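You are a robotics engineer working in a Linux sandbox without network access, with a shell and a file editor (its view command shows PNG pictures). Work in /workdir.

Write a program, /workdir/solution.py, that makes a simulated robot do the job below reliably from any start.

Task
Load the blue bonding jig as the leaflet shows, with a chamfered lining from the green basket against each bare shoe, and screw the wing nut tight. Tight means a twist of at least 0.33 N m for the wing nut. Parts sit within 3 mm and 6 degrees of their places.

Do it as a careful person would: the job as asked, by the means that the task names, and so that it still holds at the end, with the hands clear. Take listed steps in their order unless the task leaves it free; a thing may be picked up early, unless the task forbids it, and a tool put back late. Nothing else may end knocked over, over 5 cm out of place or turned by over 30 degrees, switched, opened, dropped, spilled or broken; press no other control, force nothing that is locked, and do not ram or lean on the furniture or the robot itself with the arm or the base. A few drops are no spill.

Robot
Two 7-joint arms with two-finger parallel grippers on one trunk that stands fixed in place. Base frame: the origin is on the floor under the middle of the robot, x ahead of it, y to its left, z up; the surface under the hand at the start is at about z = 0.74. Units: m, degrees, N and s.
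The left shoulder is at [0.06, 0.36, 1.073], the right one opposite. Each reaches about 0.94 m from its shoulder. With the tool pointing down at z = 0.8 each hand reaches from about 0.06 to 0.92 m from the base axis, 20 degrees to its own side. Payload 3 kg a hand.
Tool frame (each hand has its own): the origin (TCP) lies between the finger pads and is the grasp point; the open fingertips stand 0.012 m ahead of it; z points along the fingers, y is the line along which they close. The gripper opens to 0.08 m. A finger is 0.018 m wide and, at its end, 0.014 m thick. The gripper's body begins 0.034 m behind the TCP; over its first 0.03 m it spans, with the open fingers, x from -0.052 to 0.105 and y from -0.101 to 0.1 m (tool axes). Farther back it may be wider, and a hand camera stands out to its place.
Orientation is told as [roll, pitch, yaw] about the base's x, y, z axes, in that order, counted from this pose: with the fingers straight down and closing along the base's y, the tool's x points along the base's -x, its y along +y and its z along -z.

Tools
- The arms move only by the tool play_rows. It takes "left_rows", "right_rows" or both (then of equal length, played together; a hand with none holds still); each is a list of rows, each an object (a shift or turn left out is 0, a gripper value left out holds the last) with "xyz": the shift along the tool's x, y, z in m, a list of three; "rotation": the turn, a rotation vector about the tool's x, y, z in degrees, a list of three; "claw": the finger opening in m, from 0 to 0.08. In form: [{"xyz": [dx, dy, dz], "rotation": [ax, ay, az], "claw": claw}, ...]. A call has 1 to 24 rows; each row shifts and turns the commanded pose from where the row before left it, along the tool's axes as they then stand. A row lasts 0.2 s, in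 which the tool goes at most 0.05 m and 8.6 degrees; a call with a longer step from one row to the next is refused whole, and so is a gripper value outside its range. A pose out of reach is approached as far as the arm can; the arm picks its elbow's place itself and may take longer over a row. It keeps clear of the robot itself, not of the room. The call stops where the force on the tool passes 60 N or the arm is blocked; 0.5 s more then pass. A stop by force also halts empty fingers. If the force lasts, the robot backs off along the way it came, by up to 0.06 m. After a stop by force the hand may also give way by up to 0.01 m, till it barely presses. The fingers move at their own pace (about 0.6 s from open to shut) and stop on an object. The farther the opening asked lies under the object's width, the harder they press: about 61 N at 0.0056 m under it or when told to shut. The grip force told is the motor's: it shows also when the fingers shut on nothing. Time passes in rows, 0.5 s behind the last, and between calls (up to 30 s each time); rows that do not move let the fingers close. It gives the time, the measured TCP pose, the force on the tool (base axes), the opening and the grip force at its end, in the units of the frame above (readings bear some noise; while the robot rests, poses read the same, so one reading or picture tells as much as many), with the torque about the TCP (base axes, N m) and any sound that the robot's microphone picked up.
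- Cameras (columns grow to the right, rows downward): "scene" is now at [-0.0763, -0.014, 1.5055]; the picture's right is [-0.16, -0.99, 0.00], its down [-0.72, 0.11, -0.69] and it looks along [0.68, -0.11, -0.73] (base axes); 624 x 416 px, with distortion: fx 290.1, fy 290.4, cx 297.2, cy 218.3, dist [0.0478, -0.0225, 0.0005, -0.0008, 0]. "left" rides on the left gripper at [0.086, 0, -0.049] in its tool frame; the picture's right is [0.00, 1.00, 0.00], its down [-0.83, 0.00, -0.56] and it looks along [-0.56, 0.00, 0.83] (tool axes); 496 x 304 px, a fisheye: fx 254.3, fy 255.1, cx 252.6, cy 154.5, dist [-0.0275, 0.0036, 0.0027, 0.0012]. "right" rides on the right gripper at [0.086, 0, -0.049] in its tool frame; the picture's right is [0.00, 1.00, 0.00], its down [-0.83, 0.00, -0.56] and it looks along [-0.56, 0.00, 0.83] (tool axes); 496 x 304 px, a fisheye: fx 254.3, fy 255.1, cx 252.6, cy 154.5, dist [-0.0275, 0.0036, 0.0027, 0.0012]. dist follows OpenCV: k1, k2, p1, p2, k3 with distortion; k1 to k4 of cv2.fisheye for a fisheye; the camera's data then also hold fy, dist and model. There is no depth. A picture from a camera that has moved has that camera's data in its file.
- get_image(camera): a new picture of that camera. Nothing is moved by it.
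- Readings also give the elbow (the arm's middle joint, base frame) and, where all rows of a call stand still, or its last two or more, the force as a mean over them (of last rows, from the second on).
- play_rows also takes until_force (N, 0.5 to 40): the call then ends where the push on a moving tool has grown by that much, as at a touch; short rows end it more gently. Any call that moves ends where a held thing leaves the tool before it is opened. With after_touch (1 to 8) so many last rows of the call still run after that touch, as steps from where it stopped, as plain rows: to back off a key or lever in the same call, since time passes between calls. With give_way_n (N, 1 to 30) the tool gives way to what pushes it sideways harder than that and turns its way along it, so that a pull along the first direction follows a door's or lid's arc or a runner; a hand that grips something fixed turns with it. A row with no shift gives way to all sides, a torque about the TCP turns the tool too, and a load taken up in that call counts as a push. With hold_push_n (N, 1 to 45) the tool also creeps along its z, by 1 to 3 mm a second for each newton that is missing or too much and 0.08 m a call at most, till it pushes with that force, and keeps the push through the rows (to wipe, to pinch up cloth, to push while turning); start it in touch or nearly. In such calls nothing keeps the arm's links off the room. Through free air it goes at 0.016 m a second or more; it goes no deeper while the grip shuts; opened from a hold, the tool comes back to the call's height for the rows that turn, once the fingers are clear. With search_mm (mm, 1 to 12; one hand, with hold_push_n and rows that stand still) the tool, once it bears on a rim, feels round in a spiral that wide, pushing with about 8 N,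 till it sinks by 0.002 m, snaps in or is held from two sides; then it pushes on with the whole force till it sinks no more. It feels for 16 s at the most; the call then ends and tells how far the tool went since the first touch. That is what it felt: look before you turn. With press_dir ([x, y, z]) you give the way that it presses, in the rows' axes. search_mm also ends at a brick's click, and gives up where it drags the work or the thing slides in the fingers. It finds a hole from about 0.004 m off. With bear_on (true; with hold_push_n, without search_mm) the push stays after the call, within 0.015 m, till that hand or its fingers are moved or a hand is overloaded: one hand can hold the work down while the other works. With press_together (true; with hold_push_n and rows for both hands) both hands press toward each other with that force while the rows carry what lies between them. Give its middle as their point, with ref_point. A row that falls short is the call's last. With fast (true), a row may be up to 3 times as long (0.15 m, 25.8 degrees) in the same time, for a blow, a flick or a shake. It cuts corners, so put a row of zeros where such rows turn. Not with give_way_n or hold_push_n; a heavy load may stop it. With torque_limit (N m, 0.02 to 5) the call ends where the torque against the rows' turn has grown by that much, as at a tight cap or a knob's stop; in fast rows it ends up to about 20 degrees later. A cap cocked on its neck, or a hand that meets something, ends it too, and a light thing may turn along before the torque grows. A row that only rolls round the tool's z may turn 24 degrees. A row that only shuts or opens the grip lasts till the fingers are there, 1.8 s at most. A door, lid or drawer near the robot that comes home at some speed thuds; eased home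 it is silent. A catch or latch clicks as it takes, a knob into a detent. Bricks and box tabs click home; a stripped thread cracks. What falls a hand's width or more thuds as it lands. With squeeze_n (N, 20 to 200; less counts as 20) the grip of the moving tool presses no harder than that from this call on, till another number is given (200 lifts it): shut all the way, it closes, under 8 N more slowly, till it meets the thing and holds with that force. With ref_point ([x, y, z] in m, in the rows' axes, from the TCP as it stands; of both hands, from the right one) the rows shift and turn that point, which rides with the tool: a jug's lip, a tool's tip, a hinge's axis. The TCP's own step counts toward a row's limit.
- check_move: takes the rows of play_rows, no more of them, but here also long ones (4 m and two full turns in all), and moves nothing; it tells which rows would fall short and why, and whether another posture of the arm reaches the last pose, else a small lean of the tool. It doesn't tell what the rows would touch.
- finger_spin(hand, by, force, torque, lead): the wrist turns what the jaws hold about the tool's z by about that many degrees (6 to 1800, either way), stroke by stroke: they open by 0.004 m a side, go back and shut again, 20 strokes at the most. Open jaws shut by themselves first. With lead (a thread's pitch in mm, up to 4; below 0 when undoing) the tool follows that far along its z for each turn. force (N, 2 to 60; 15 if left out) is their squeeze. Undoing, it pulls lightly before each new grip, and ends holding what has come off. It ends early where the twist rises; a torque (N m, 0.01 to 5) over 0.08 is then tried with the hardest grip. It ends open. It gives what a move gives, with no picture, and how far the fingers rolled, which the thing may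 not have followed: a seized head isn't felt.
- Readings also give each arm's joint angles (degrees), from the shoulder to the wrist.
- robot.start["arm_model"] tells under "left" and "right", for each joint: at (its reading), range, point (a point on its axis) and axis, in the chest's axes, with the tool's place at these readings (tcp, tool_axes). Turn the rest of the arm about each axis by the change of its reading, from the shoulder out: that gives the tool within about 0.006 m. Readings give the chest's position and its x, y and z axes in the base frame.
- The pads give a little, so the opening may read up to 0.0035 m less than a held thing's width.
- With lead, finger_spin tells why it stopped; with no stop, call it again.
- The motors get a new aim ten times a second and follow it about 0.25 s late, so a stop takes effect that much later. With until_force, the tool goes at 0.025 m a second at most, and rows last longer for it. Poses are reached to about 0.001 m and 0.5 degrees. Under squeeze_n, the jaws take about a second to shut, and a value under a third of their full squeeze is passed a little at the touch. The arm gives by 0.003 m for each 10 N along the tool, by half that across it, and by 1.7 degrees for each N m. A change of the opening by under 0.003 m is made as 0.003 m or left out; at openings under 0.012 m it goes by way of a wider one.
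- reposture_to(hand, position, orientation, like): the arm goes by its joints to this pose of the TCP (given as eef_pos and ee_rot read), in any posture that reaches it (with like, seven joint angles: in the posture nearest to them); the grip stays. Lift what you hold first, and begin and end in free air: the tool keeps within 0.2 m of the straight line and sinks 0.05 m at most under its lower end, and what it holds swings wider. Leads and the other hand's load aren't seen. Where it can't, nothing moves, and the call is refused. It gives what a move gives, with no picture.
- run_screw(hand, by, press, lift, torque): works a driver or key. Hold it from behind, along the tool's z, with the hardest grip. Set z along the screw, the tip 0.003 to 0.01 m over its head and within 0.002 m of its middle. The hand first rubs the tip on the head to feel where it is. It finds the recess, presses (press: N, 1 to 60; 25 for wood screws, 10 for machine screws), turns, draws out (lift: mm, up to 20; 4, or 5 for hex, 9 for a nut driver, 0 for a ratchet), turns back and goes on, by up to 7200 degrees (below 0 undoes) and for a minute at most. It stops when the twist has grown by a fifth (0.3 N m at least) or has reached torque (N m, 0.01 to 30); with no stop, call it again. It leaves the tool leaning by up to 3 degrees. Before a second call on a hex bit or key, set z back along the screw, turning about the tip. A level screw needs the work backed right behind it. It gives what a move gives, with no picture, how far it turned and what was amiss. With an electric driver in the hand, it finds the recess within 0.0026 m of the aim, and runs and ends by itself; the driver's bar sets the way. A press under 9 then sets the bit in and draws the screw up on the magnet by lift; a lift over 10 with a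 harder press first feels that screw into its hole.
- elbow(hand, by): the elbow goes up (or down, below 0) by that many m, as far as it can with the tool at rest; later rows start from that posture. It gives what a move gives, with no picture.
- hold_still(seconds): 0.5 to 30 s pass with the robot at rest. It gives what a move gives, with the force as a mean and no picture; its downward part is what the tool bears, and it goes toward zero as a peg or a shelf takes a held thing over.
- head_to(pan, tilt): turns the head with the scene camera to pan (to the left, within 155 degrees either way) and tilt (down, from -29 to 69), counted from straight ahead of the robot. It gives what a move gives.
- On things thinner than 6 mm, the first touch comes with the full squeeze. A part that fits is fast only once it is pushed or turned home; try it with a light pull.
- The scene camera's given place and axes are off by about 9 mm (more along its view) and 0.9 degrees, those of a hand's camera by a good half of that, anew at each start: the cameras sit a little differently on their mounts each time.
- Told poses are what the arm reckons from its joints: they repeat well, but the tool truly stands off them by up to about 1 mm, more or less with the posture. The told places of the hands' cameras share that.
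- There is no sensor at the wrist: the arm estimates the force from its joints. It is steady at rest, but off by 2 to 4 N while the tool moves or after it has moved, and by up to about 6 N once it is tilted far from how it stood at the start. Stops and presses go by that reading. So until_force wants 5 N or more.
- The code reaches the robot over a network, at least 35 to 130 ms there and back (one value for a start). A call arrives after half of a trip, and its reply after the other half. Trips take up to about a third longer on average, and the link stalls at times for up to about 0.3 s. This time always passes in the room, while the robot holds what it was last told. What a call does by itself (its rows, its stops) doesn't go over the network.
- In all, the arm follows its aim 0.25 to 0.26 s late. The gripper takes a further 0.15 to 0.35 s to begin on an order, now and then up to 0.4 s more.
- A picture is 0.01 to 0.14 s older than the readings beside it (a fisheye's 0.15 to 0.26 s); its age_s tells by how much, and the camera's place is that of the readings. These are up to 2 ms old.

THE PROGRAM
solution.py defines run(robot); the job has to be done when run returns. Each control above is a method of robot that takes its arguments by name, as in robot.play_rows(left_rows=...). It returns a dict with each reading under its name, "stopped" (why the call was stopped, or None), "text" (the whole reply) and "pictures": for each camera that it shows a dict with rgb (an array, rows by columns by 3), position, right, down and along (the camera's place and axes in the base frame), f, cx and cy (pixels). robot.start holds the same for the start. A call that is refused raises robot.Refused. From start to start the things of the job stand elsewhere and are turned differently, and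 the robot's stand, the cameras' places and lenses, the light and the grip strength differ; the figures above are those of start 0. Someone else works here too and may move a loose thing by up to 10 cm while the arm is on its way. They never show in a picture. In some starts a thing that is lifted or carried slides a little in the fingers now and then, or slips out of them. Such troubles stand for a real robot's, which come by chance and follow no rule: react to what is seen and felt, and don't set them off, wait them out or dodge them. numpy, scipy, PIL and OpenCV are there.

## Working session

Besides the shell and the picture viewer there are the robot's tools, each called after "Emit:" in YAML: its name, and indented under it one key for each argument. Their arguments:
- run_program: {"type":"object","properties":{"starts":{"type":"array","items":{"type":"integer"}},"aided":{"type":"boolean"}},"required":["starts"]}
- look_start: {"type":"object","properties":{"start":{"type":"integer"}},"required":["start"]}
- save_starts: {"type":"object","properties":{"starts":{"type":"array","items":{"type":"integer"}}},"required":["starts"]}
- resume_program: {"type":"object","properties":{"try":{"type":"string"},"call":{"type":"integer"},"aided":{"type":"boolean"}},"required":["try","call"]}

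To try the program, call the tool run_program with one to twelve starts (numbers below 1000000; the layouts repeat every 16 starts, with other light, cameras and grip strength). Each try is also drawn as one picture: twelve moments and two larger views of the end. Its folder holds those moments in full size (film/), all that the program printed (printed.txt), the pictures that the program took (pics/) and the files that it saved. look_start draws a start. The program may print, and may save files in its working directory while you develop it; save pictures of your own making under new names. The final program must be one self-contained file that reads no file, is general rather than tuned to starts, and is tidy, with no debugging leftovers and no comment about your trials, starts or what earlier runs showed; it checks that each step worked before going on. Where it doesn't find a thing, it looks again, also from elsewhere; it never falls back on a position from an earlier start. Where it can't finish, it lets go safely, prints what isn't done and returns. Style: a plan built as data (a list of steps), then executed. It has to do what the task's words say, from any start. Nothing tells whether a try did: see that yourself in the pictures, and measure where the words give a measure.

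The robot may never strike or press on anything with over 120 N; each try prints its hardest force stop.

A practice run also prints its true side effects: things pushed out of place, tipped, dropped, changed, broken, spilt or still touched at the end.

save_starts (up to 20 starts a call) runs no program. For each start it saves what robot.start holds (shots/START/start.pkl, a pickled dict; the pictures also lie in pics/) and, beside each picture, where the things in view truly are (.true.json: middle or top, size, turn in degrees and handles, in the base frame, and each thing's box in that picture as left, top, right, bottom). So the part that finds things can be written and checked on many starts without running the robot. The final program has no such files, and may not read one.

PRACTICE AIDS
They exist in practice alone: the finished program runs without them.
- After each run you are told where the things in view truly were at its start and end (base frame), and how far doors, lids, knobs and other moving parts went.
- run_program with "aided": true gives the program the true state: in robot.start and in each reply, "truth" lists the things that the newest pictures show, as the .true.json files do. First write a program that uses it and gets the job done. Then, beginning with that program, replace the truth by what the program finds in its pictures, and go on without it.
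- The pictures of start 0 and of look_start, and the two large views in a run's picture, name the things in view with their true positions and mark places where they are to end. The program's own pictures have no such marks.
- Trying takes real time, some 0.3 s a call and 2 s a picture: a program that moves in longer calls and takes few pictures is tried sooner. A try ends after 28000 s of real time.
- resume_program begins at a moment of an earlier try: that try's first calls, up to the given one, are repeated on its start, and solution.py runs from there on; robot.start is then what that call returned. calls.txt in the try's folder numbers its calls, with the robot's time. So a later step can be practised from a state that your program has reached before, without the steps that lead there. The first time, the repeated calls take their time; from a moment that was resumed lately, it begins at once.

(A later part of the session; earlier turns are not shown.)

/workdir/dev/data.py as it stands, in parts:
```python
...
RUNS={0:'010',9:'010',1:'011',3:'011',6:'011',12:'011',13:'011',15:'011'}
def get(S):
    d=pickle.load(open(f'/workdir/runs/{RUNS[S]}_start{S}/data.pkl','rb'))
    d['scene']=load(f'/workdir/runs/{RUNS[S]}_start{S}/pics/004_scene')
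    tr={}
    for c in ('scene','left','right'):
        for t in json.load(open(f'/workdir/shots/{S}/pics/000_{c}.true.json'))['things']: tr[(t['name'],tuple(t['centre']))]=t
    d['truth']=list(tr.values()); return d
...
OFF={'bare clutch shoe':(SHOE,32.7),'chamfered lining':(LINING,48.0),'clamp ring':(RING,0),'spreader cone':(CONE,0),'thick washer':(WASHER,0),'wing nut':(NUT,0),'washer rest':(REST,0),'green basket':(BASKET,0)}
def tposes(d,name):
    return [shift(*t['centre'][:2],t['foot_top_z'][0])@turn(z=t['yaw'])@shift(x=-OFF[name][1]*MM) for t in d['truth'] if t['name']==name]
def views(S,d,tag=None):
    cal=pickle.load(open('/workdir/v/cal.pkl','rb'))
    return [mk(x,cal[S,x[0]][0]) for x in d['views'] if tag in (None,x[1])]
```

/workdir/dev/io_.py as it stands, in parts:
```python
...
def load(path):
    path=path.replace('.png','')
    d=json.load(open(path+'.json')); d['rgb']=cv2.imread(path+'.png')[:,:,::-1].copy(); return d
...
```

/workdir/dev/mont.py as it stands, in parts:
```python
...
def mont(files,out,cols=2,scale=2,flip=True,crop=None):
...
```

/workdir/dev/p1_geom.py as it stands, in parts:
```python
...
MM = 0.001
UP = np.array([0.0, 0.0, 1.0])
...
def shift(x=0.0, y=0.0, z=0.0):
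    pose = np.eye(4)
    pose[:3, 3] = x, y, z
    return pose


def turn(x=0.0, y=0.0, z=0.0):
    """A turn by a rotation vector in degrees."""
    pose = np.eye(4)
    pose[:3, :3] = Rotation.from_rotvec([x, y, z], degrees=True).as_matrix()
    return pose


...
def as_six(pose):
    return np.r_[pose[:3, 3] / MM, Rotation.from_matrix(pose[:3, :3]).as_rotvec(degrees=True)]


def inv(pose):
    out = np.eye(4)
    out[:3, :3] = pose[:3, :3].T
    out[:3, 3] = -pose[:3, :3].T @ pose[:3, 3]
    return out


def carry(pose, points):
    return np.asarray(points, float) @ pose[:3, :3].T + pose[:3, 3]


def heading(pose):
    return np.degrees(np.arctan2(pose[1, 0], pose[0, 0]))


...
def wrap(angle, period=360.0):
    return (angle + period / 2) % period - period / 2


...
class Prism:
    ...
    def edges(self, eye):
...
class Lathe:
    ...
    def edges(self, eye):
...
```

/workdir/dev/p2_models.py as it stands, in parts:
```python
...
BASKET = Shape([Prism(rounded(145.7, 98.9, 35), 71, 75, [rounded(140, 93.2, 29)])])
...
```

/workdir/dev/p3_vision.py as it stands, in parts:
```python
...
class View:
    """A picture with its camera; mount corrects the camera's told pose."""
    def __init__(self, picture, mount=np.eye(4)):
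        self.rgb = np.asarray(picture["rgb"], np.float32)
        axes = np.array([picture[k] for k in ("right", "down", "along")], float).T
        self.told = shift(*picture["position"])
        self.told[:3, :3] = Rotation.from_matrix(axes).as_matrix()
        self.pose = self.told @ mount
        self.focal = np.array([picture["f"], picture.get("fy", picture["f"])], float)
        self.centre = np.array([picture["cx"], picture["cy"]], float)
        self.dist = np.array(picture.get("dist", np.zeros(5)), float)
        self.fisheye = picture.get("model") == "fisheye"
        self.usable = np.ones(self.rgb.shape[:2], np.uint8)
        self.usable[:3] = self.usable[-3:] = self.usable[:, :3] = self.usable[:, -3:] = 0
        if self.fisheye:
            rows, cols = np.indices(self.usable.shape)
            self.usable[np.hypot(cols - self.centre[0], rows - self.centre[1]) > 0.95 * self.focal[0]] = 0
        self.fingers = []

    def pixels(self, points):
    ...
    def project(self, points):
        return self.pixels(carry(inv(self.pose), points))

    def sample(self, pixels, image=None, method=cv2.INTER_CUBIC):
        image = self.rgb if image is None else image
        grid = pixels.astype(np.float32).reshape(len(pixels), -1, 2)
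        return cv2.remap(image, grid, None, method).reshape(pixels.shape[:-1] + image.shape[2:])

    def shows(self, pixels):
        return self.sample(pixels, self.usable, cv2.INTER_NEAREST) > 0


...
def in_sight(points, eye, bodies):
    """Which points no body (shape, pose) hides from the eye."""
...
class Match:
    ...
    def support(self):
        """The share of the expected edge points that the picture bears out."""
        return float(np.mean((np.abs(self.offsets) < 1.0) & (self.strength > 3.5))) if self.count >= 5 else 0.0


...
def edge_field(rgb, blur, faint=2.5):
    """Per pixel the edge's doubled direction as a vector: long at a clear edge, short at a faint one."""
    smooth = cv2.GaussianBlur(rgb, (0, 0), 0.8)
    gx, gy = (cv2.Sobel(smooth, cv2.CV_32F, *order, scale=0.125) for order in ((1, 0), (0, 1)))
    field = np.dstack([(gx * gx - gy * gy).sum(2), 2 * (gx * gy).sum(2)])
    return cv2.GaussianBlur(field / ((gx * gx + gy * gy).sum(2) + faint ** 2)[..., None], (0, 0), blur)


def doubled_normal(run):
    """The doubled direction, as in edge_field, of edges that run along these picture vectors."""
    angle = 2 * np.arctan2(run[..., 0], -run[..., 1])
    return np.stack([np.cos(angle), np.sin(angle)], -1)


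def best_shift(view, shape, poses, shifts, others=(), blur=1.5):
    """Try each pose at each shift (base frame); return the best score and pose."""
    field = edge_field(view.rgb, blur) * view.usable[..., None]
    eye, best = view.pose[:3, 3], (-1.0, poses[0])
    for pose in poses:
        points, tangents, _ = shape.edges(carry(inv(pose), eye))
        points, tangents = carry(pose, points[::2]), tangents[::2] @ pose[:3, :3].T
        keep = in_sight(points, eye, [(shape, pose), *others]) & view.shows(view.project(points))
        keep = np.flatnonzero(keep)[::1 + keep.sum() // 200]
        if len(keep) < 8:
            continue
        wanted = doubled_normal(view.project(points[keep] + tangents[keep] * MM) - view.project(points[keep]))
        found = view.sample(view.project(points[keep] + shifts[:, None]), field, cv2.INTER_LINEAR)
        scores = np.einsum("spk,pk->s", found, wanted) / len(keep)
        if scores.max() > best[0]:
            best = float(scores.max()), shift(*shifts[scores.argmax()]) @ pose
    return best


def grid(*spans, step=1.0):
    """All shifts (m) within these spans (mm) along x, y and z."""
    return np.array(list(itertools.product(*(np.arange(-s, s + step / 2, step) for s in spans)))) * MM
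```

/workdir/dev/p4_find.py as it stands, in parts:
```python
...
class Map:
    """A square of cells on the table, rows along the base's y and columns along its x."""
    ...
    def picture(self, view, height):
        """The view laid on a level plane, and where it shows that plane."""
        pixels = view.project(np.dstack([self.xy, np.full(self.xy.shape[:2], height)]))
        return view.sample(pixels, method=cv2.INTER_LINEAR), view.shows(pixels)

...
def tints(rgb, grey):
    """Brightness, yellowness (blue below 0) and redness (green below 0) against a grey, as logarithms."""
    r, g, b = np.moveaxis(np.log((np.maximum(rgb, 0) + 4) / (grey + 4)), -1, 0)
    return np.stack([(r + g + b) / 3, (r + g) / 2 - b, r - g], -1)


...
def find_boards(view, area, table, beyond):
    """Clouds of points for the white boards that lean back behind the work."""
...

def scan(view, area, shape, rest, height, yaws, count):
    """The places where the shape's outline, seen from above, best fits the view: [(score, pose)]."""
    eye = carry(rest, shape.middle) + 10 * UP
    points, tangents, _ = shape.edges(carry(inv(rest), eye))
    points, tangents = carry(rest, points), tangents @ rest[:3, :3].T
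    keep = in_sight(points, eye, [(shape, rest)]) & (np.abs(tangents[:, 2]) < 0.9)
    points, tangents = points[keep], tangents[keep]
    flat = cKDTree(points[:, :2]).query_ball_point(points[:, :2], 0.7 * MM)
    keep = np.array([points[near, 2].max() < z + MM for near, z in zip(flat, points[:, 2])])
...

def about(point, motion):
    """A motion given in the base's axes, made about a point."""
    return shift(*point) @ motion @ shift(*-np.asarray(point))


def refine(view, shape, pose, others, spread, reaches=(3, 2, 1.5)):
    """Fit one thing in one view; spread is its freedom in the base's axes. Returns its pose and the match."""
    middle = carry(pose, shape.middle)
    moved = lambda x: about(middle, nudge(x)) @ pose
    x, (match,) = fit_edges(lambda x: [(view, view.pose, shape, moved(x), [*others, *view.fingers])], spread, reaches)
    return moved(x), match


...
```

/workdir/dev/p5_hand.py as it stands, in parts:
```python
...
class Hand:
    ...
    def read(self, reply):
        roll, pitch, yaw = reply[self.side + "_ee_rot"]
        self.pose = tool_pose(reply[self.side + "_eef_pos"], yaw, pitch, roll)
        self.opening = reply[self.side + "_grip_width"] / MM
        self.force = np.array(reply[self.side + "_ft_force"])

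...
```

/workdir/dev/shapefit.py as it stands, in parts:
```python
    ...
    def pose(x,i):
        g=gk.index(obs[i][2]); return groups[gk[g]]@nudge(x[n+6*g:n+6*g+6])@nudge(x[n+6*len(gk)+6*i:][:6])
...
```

```bash
cd /workdir/dev; python - <<'E'
s=open('p3_vision.py').read()
s=s.replace('''        self.fingers = []
''','''        self.fingers, self.fields = [], {}
''')
s=s.replace('''    field = edge_field(view.rgb, blur) * view.usable[..., None]
    eye, best''','''    if blur not in view.fields:
        view.fields[blur] = edge_field(view.rgb, blur) * view.usable[..., None]
    eye, best''')
s=s.replace("view.sample(view.project(points[keep] + shifts[:, None]), field, cv2.INTER_LINEAR)","view.sample(view.project(points[keep] + shifts[:, None]), view.fields[blur], cv2.INTER_LINEAR)")
open('p3_vision.py','w').write(s)
s=open('p4_find.py').read()
a=s.index('def scan('); b=s.index('def about(')
s=s[:a]+'''def scan(view, area, shape, tint, rest, height, yaws, count):
    """The poses at which the shape's outline from above, and its tint against the ground, best fit the view."""
    eye = carry(rest, shape.middle) + 10 * UP
    points, tangents, _ = shape.edges(carry(inv(rest), eye))
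    points, tangents = carry(rest, points), tangents @ rest[:3, :3].T
    keep = in_sight(points, eye, [(shape, rest)]) & (np.abs(tangents[:, 2]) < 0.9)
    points, tangents = points[keep], tangents[keep]
    flat = cKDTree(points[:, :2]).query_ball_point(points[:, :2], 0.7 * MM)
    keep = np.array([points[near, 2].max() < z + MM for near, z in zip(flat, points[:, 2])])
    points, tangents = points[keep], tangents[keep]
    across = 2 * MM * np.cross(UP, tangents) / np.linalg.norm(tangents[:, :2], axis=1)[:, None]
    below = lambda p: 1.0 * ~in_sight(p * [1, 1, 0] - MM * UP, eye, [(shape, rest)])
    inward = below(points + across) - below(points - across)
    middle = np.r_[eye[:2], 0]
    points = points - middle
    reach = int((np.linalg.norm(points[:, :2], axis=1).max() + 2 * MM) / area.cell) + 2
    layers = np.round((points[:, 2].max() - points[:, 2]) / (7 * MM))

    def correlate(image, places, weights):
        cols, rows = np.round(places[:, :2] / area.cell).astype(int).T + reach
        kernel = np.zeros((2 * reach + 1, 2 * reach + 1), np.float32)
        np.add.at(kernel, (rows, cols), weights)
        return cv2.filter2D(image.astype(np.float32), -1, kernel, borderType=cv2.BORDER_REPLICATE)

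    outline, colour = np.zeros((2, len(yaws)) + area.xy.shape[:2], np.float32)
    for layer in np.unique(layers):
        these = layers == layer
        image, shown = area.picture(view, height + points[these, 2].mean())
        field = edge_field(image, 1.0) * cv2.erode(shown.astype(np.uint8), np.ones((7, 7)))[..., None]
        tinted = tints(image, 100.0) @ tint * shown
        for i, yaw in enumerate(yaws):
            at, side = carry(turn(z=yaw), points[these]), carry(turn(z=yaw), across[these])
            wanted = doubled_normal(carry(turn(z=yaw), tangents[these]))
            outline[i] += sum(correlate(field[..., k], at, wanted[:, k]) for k in (0, 1)) / len(points)
            colour[i] += correlate(tinted, np.r_[at + side, at - side],
                                   np.r_[inward[these], -inward[these]]) / np.abs(inward).sum()
    scores = outline + np.minimum(colour, 1.0)
    best, found = scores.max(0), []
    for _ in range(count):
        at = np.unravel_index(best.argmax(), best.shape)
        found.append(shift(*area.xy[at], height) @ turn(z=yaws[scores[:, at[0], at[1]].argmax()]) @ shift(*-middle) @ rest)
        best[np.linalg.norm(area.xy - area.xy[at], axis=2) < 0.015] = -9
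    return found


def colours(view, shape, pose, others):
    """The tints of a thing in a view, and those of the ground close round it."""
    eye, cloud = view.pose[:3, 3], carry(pose, shape.cloud)
    floor = cloud[:, 2].min() - MM
    shadow = (eye + (cloud - eye) * ((floor - eye[2]) / (cloud[:, 2:] - eye[2])))[:, :2]
    low, high = shadow.min(0) - 6 * MM, shadow.max(0) + 6 * MM
    points = np.stack(np.meshgrid(*np.linspace(low, high, 45).T, floor), -1).reshape(-1, 3)
    points = points[view.shows(view.project(points)) & in_sight(points, eye, view.fingers)]
    covered = ~in_sight(points, eye, [(shape, pose)])
    if min(covered.sum(), (~covered).sum()) < 10:
        return np.zeros((2, 3))
    seen = tints(view.sample(view.project(points)), 100.0)
    return np.array([np.median(seen[covered], 0), np.median(seen[~covered], 0)])


'''+s[b:]
open('p4_find.py','w').write(s)
E
cat > c5.py <<'E'
from data import *
cal=pickle.load(open('/workdir/v/cal.pkl','rb'))
K={'bare clutch shoe':(0,np.arange(0,360,7.5),5,(0.2,0,0)),'clamp ring':(0,[0],2,(-0.5,0,0)),'spreader cone':(0,[0],3,(0,0,0)),'thick washer':(12,[0],4,(-0.2,-0.3,0)),'wing nut':(0,np.arange(0,180,15),3,(0,1.5,0)),'chamfered lining':(3,np.arange(0,360,7.5),5,(0,0.5,1.5)),'green basket':(0,np.arange(0,180,3),1,(0,0,0))}
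rows=[]
for S in RUNS:
    d=get(S); table=cal[S,'right'][1][2,3]-0.0135
    for v in views(S,d,'survey')+views(S,d,'basket')[:1]+views(S,d,'jig')[:1]:
        c=v.pose[:3,3]+v.pose[:3,2]*(table-v.pose[2,3])/v.pose[2,2]
        for name,(h,yaws,n,tint) in K.items():
            t=time.time(); sh=OFF[name][0]
            area=Map(c,0.3,0.0015 if sh is not BASKET else 0.004)
            F=scan(v,area,sh,np.array(tint),np.eye(4),table+h*MM,yaws,n)
            T=tposes(d,name); hit=set()
            for k,p in enumerate(F):
                mid=carry(p,sh.middle)
                p=best_shift(v,sh,[about(mid,turn(z=a))@p for a in ((-5,0,5) if len(yaws)>1 else (0,))],grid(12,12,0,step=1.5),v.fingers,1.0)[1]
                p2,m=refine(v,sh,p,[],[3,3,0.5,0.01,0.01,4],(2,1.5))
                sc=best_shift(v,sh,[p2],np.zeros((1,3)),v.fingers,1.0)[0]
                e=[np.linalg.norm(carry(p2,sh.middle)-carry(q,sh.middle)) for q in T]; i=np.argmin(e); ok=min(e)<0.007
                ye=wrap(heading(p2)-heading(T[i]),180 if name in('wing nut','green basket') else 360) if len(yaws)>1 else 0
                if ok: hit.add(i)
                col=colours(v,sh,p2,[]); share=m.count/len(sh.points)
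                oc=min(np.linalg.norm(carry(p2,sh.middle)[:2]-q[:2,3]) for q in tposes(d,'spreader cone'))
                rows.append((name,S,v.tag,k,ok,min(e)*1000,ye,m.support(),sc,share,np.linalg.norm(mid-v.pose[:3,3]),*col[0],*(col[0]-col[1]),oc))
            for i,q in enumerate(T):
                px=v.project(carry(q,sh.points)); vis=np.mean(v.shows(px)&in_sight(carry(q,sh.points),v.pose[:3,3],v.fingers))
                if i not in hit and vis>0.9 and np.abs(carry(q,sh.middle)-c).max()<0.3 and (name!='chamfered lining' or v.tag=='basket'): print('MISS',S,v.tag,name,round(np.linalg.norm(carry(q,sh.middle)-v.pose[:3,3]),2))
pickle.dump(rows,open('/workdir/v/rows.pkl','wb'))
E
time python c5.py; cat > c7.py <<'E'
import pickle,numpy as np
np.set_printoptions(precision=2,suppress=True,linewidth=170)
rows=pickle.load(open('/workdir/v/rows.pkl','rb'))
for name in sorted({r[0] for r in rows}):
    R=[r for r in rows if r[0]==name and not (name=='thick washer' and r[-1]<0.04)]; T=np.array([r[5:-1] for r in R if r[4]]); F=[r for r in R if not r[4]]
    print(name,len(T),'err yaw sup sc share dist | tints | contrast')
    for q in (0,10,50,100): print('   T',q,np.percentile(T,q,0))
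    for r in sorted(F,key=lambda r:-r[7]-r[8])[:4]: print('   F',r[1:4],np.array(r[5:-1]))
E
python c7.py
```

```text
MISS 0 basket chamfered lining 0.29
MISS 3 basket wing nut 0.48
MISS 6 survey spreader cone 0.4
MISS 6 basket chamfered lining 0.3
MISS 6 basket chamfered lining 0.31
MISS 6 basket chamfered lining 0.33
MISS 12 basket chamfered lining 0.28
MISS 15 basket chamfered lining 0.29
bare clutch shoe 72 err yaw sup sc share dist | tints | contrast
   T 0 [  0.32 -19.85   0.51   0.28   0.37   0.22  -0.34  -0.01  -0.05  -0.36  -0.22  -0.11]
   T 10 [ 0.54 -0.59  0.76  0.57  0.62  0.25 -0.02  0.02 -0.02  0.18 -0.17 -0.07]
   T 50 [ 1.2   0.15  0.85  0.65  0.72  0.3   0.29  0.1   0.02  0.41 -0.05 -0.03]
   T 100 [ 5.66  1.29  0.96  0.8   0.79  0.47  0.71  0.16  0.09  0.69 -0.01 -0.  ]
   F (0, 'jig', 4) [ 396.13 -118.24    0.73    0.48    0.1     0.39    0.87    0.08    0.01    0.11   -0.06   -0.01]
   F (0, 'survey', 3) [  19.41 -165.58    0.61    0.45    0.75    0.32   -0.14    0.15    0.05   -0.29    0.01   -0.01]
   F (6, 'survey', 4) [ 75.16 163.85   0.62   0.43   0.67   0.39  -0.03   0.05   0.07  -0.01  -0.     0.  ]
   F (9, 'survey', 4) [14.89 27.4   0.69  0.35  0.74  0.35  0.35  0.08 -0.02  0.38 -0.08 -0.09]
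chamfered lining 60 err yaw sup sc share dist | tints | contrast
   T 0 [ 0.67 -8.39  0.43  0.23  0.7   0.28 -1.35  0.33  0.15 -1.19  0.05  0.38]
   T 10 [ 1.23 -4.15  0.6   0.38  0.73  0.29 -1.11  0.4   0.17 -1.04  0.12  0.42]
   T 50 [ 2.16  0.25  0.87  0.51  0.78  0.32 -0.57  0.48  0.2  -0.42  0.23  0.48]
   T 100 [ 6.72 17.89  0.97  0.66  0.86  0.45  0.32  0.55  0.28  0.41  0.3   0.58]
   F (15, 'survey', 2) [351.82  56.51   0.83   0.62   0.8    0.45  -0.1    0.14   0.04  -0.04   0.06   0.02]
   F (15, 'survey', 1) [337.11  72.81   0.83   0.59   0.77   0.43  -0.1    0.14   0.05  -0.13   0.05   0.02]
   F (0, 'survey', 3) [440.43  41.47   0.79   0.6    0.8    0.43  -0.22   0.13   0.02  -0.08   0.08   0.03]
   F (15, 'jig', 2) [ 470.76 -108.37    0.76    0.64    0.74    0.37   -0.77    0.1     0.05   -0.9    -0.06   -0.01]
clamp ring 50 err yaw sup sc share dist | tints | contrast
   T 0 [ 0.46  0.    0.46  0.58  0.37  0.29 -1.15 -0.04 -0.01 -1.06 -0.18 -0.08]
   T 10 [ 0.75  0.    0.75  0.67  0.46  0.31 -0.94 -0.03  0.   -0.95 -0.12 -0.06]
   T 50 [ 1.96  0.    0.9   0.81  0.75  0.33 -0.75  0.07  0.03 -0.68 -0.09 -0.03]
   T 100 [ 6.94  0.    0.98  0.88  0.76  0.42 -0.41  0.15  0.08 -0.17 -0.04 -0.  ]
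   F (13, 'survey', 1) [ 8.16  0.    0.5   0.77  0.76  0.31 -0.63  0.22  0.08 -0.63 -0.1  -0.  ]
   F (13, 'survey', 1) [11.22  0.    0.53  0.72  0.67  0.37 -0.33  0.24  0.08 -0.42 -0.07 -0.  ]
   F (3, 'jig', 1) [ 7.95  0.    0.56  0.67  0.76  0.28 -1.08  0.07  0.06 -0.65 -0.03 -0.  ]
   F (1, 'survey', 1) [ 8.57  0.    0.45  0.74  0.76  0.38 -0.57  0.06  0.02 -0.63 -0.03 -0.02]
green basket 11 err yaw sup sc share dist | tints | contrast
   T 0 [ 0.33 -0.3   0.51  0.85  0.27  0.22  0.33  0.01 -0.16  0.58 -0.18  0.03]
   T 10 [ 0.57 -0.12  0.63  0.87  0.34  0.22  0.41  0.05 -0.1   0.6  -0.16  0.04]
   T 50 [ 1.38  0.28  0.68  0.9   0.66  0.25  0.48  0.12 -0.06  0.64 -0.11  0.07]
   T 100 [ 3.21  1.84  0.85  0.93  0.69  0.38  0.7   0.16 -0.02  0.82 -0.05  0.16]
   F (9, 'survey', 0) [ 64.02 -89.29   0.61   0.63   0.38   0.36   0.58   0.12  -0.09   0.6   -0.13   0.18]
   F (12, 'survey', 0) [38.43 -0.05  0.61  0.56  0.29  0.4   0.7   0.15 -0.08  0.84 -0.11  0.2 ]
   F (3, 'survey', 0) [ 44.93 -87.23   0.5    0.55   0.36   0.4    0.22   0.1   -0.09   0.64  -0.11   0.1 ]
   F (9, 'jig', 0) [ 62.19 -87.9    0.44   0.59   0.32   0.28   0.12   0.23  -0.13   0.24  -0.03   0.15]
spreader cone 29 err yaw sup sc share dist | tints | contrast
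   T 0 [ 0.68  0.    0.75  0.51  0.48  0.24 -0.66 -0.06 -0.11 -0.21 -0.16 -0.09]
   T 10 [ 0.9   0.    0.77  0.57  0.49  0.28 -0.42  0.   -0.03 -0.14 -0.15 -0.06]
   T 50 [ 1.7   0.    0.84  0.66  0.53  0.33 -0.15  0.08  0.01  0.07 -0.08 -0.03]
   T 100 [ 5.03  0.    0.96  0.8   0.56  0.41  0.13  0.16  0.06  0.3  -0.04 -0.  ]
   F (15, 'basket', 2) [125.48   0.     0.94   0.92   0.05   0.45   0.01  -0.02  -0.04  -0.75  -0.01  -0.02]
   F (1, 'basket', 2) [138.44   0.     1.     0.85   0.07   0.45   0.15   0.12   0.02  -0.57  -0.01   0.01]
   F (3, 'survey', 2) [332.52   0.     1.     0.83   0.07   0.41  -0.86   0.1    0.06  -0.51  -0.02  -0.  ]
   F (6, 'survey', 2) [511.58   0.     0.94   0.79   0.08   0.47  -0.48   0.04   0.07  -0.58   0.01   0.02]
thick washer 21 err yaw sup sc share dist | tints | contrast
   T 0 [ 0.64  0.    0.79  0.43  0.58  0.23 -0.9  -0.02 -0.06 -0.41 -0.44 -0.19]
   T 10 [ 0.87  0.    0.88  0.51  0.76  0.27 -0.83 -0.01 -0.01 -0.29 -0.41 -0.18]
   T 50 [ 1.53  0.    0.92  0.66  0.77  0.32 -0.4   0.08  0.03 -0.22 -0.31 -0.14]
   T 100 [ 5.74  0.    0.99  0.76  0.78  0.4  -0.05  0.16  0.12  0.01 -0.16 -0.05]
   F (3, 'jig', 2) [353.56   0.     0.98   0.81   0.17   0.3   -0.88   0.12   0.05  -0.41   0.02  -0.01]
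   F (1, 'jig', 1) [344.79   0.     1.     0.77   0.17   0.38  -0.33   0.08   0.03  -0.87   0.02   0.01]
   F (0, 'jig', 2) [218.79   0.     0.97   0.74   0.18   0.28  -0.7    0.29  -0.17  -0.38  -0.06   0.11]
   F (13, 'jig', 2) [346.3    0.     0.92   0.65   0.2    0.38  -0.34   0.23   0.12  -0.47   0.01   0.02]
wing nut 33 err yaw sup sc share dist | tints | contrast
   T 0 [  0.89 -45.86   0.46   0.11   0.49   0.24  -0.89   0.55   0.15  -0.86   0.42   0.05]
   T 10 [ 1.01 -3.46  0.63  0.31  0.6   0.28 -0.75  0.66  0.17 -0.69  0.5   0.08]
   T 50 [ 2.11  0.14  0.87  0.41  0.65  0.34 -0.42  0.83  0.2  -0.3   0.63  0.12]
   T 100 [ 6.48 48.45  0.95  0.59  0.68  0.44 -0.08  1.14  0.27  0.12  0.94  0.21]
   F (6, 'basket', 2) [595.23   2.22   0.58   0.35   0.64   0.47  -0.83   1.12   0.99  -0.14   0.85   0.63]
   F (1, 'basket', 2) [490.63 -75.86   0.61   0.32   0.63   0.43  -0.31   0.46   0.94   0.15   0.17   0.43]
   F (0, 'jig', 1) [321.74   4.43   0.58   0.34   0.51   0.33  -0.48   0.27  -0.15  -0.31  -0.02  -0.13]
   F (1, 'survey', 1) [204.05  74.08   0.63   0.24   0.62   0.48  -0.48   0.08   0.01  -0.25   0.02  -0.  ]
real	3m18.791s
user	3m14.102s
sys	0m2.508s
```

```bash
cd /workdir/dev; cat > c8.py <<'E'
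from data import *
ims=[]
for S in RUNS:
    d=get(S); v=View(d['scene']); J=d['J']
    B=find_boards(v,Map(J[:2,3],0.8,0.003),0.74,np.linalg.norm(J[:2,3]-v.pose[:2,3]))
    t=time.time()
    p=scan(v,Map(J[:2,3],0.5,0.004),BASKET,np.zeros(3),np.eye(4),0.74,np.arange(0,180,3),1)[0]; t=time.time()-t
    T=tposes(d,'green basket')[0]
    print(S,'basket',as_six(inv(T)@p),round(t,1),len(B))
    im=v.rgb[:,:,::-1].astype(np.uint8).copy()
    for b in B:
        for q in v.project(b[::3]): cv2.circle(im,tuple(np.round(q).astype(int)),0,(0,0,255),-1)
    for q in v.project(carry(p,BASKET.points[::8])): cv2.circle(im,tuple(np.round(q).astype(int)),0,(255,0,255),-1)
    for t in d['truth']:
        if t['name']=='leaflet':
            L=shift(*t['centre'][:2],0.74)@turn(z=t['yaw'])
            for b in B:
                q=carry(inv(L),b[b[:,2]<0.741]); print('    leaflet front ends',q[0]*1000,q[-1]*1000)
    ims.append(im)
mont(ims,'/workdir/v/a.png',cols=3,scale=1,flip=False)
E
python c8.py
```

```text
0 basket [17.01  2.29  0.    0.    0.    0.  ] 0.7 3
    leaflet front ends [-210.82  -65.73    0.  ] [ 89.13 -60.49   0.  ]
    leaflet front ends [-153.82  165.47    0.  ] [191.52 -73.57   0.  ]
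    leaflet front ends [419.   -48.01   0.  ] [695.   -48.12   0.  ]
9 basket [-12.43   5.18   2.     0.     0.     0.  ] 0.7 3
1 basket [ -7.67 -12.69  -3.     0.     0.     1.  ] 0.7 2
    leaflet front ends [-116.36 -102.86    0.  ] [ 231.63 -100.22    0.  ]
    leaflet front ends [ 483.93 -126.62    0.  ] [ 755.09 -178.09    0.  ]
3 basket [   7.21    2.07   -1.     -0.     -0.   -179.  ] 0.7 2
    leaflet front ends [-139.95  -72.7     0.  ] [243.99 -65.42   0.  ]
    leaflet front ends [434.32 -62.77   0.  ] [746.18 -72.09   0.  ]
6 basket [-2.16 12.86  6.    0.    0.    0.  ] 0.7 2
    leaflet front ends [-153.62  -94.72    0.  ] [ 218.31 -101.73    0.  ]
    leaflet front ends [431.65 -22.89   0.  ] [706.14   5.96   0.  ]
12 basket [ 20.24 -19.76   0.     0.     0.    -2.  ] 0.7 2
13 basket [13.55 -7.89 -5.    0.    0.    1.  ] 0.7 2
15 basket [-2.42 -1.19 -1.    0.    0.    0.  ] 0.7 3
    leaflet front ends [-149.58  -84.29    0.  ] [ 90.42 -82.62   0.  ]
    leaflet front ends [-180.06  143.89    0.  ] [182.02 -91.74   0.  ]
    leaflet front ends [582.28 -78.64   0.  ] [857.6  -97.89   0.  ]
```

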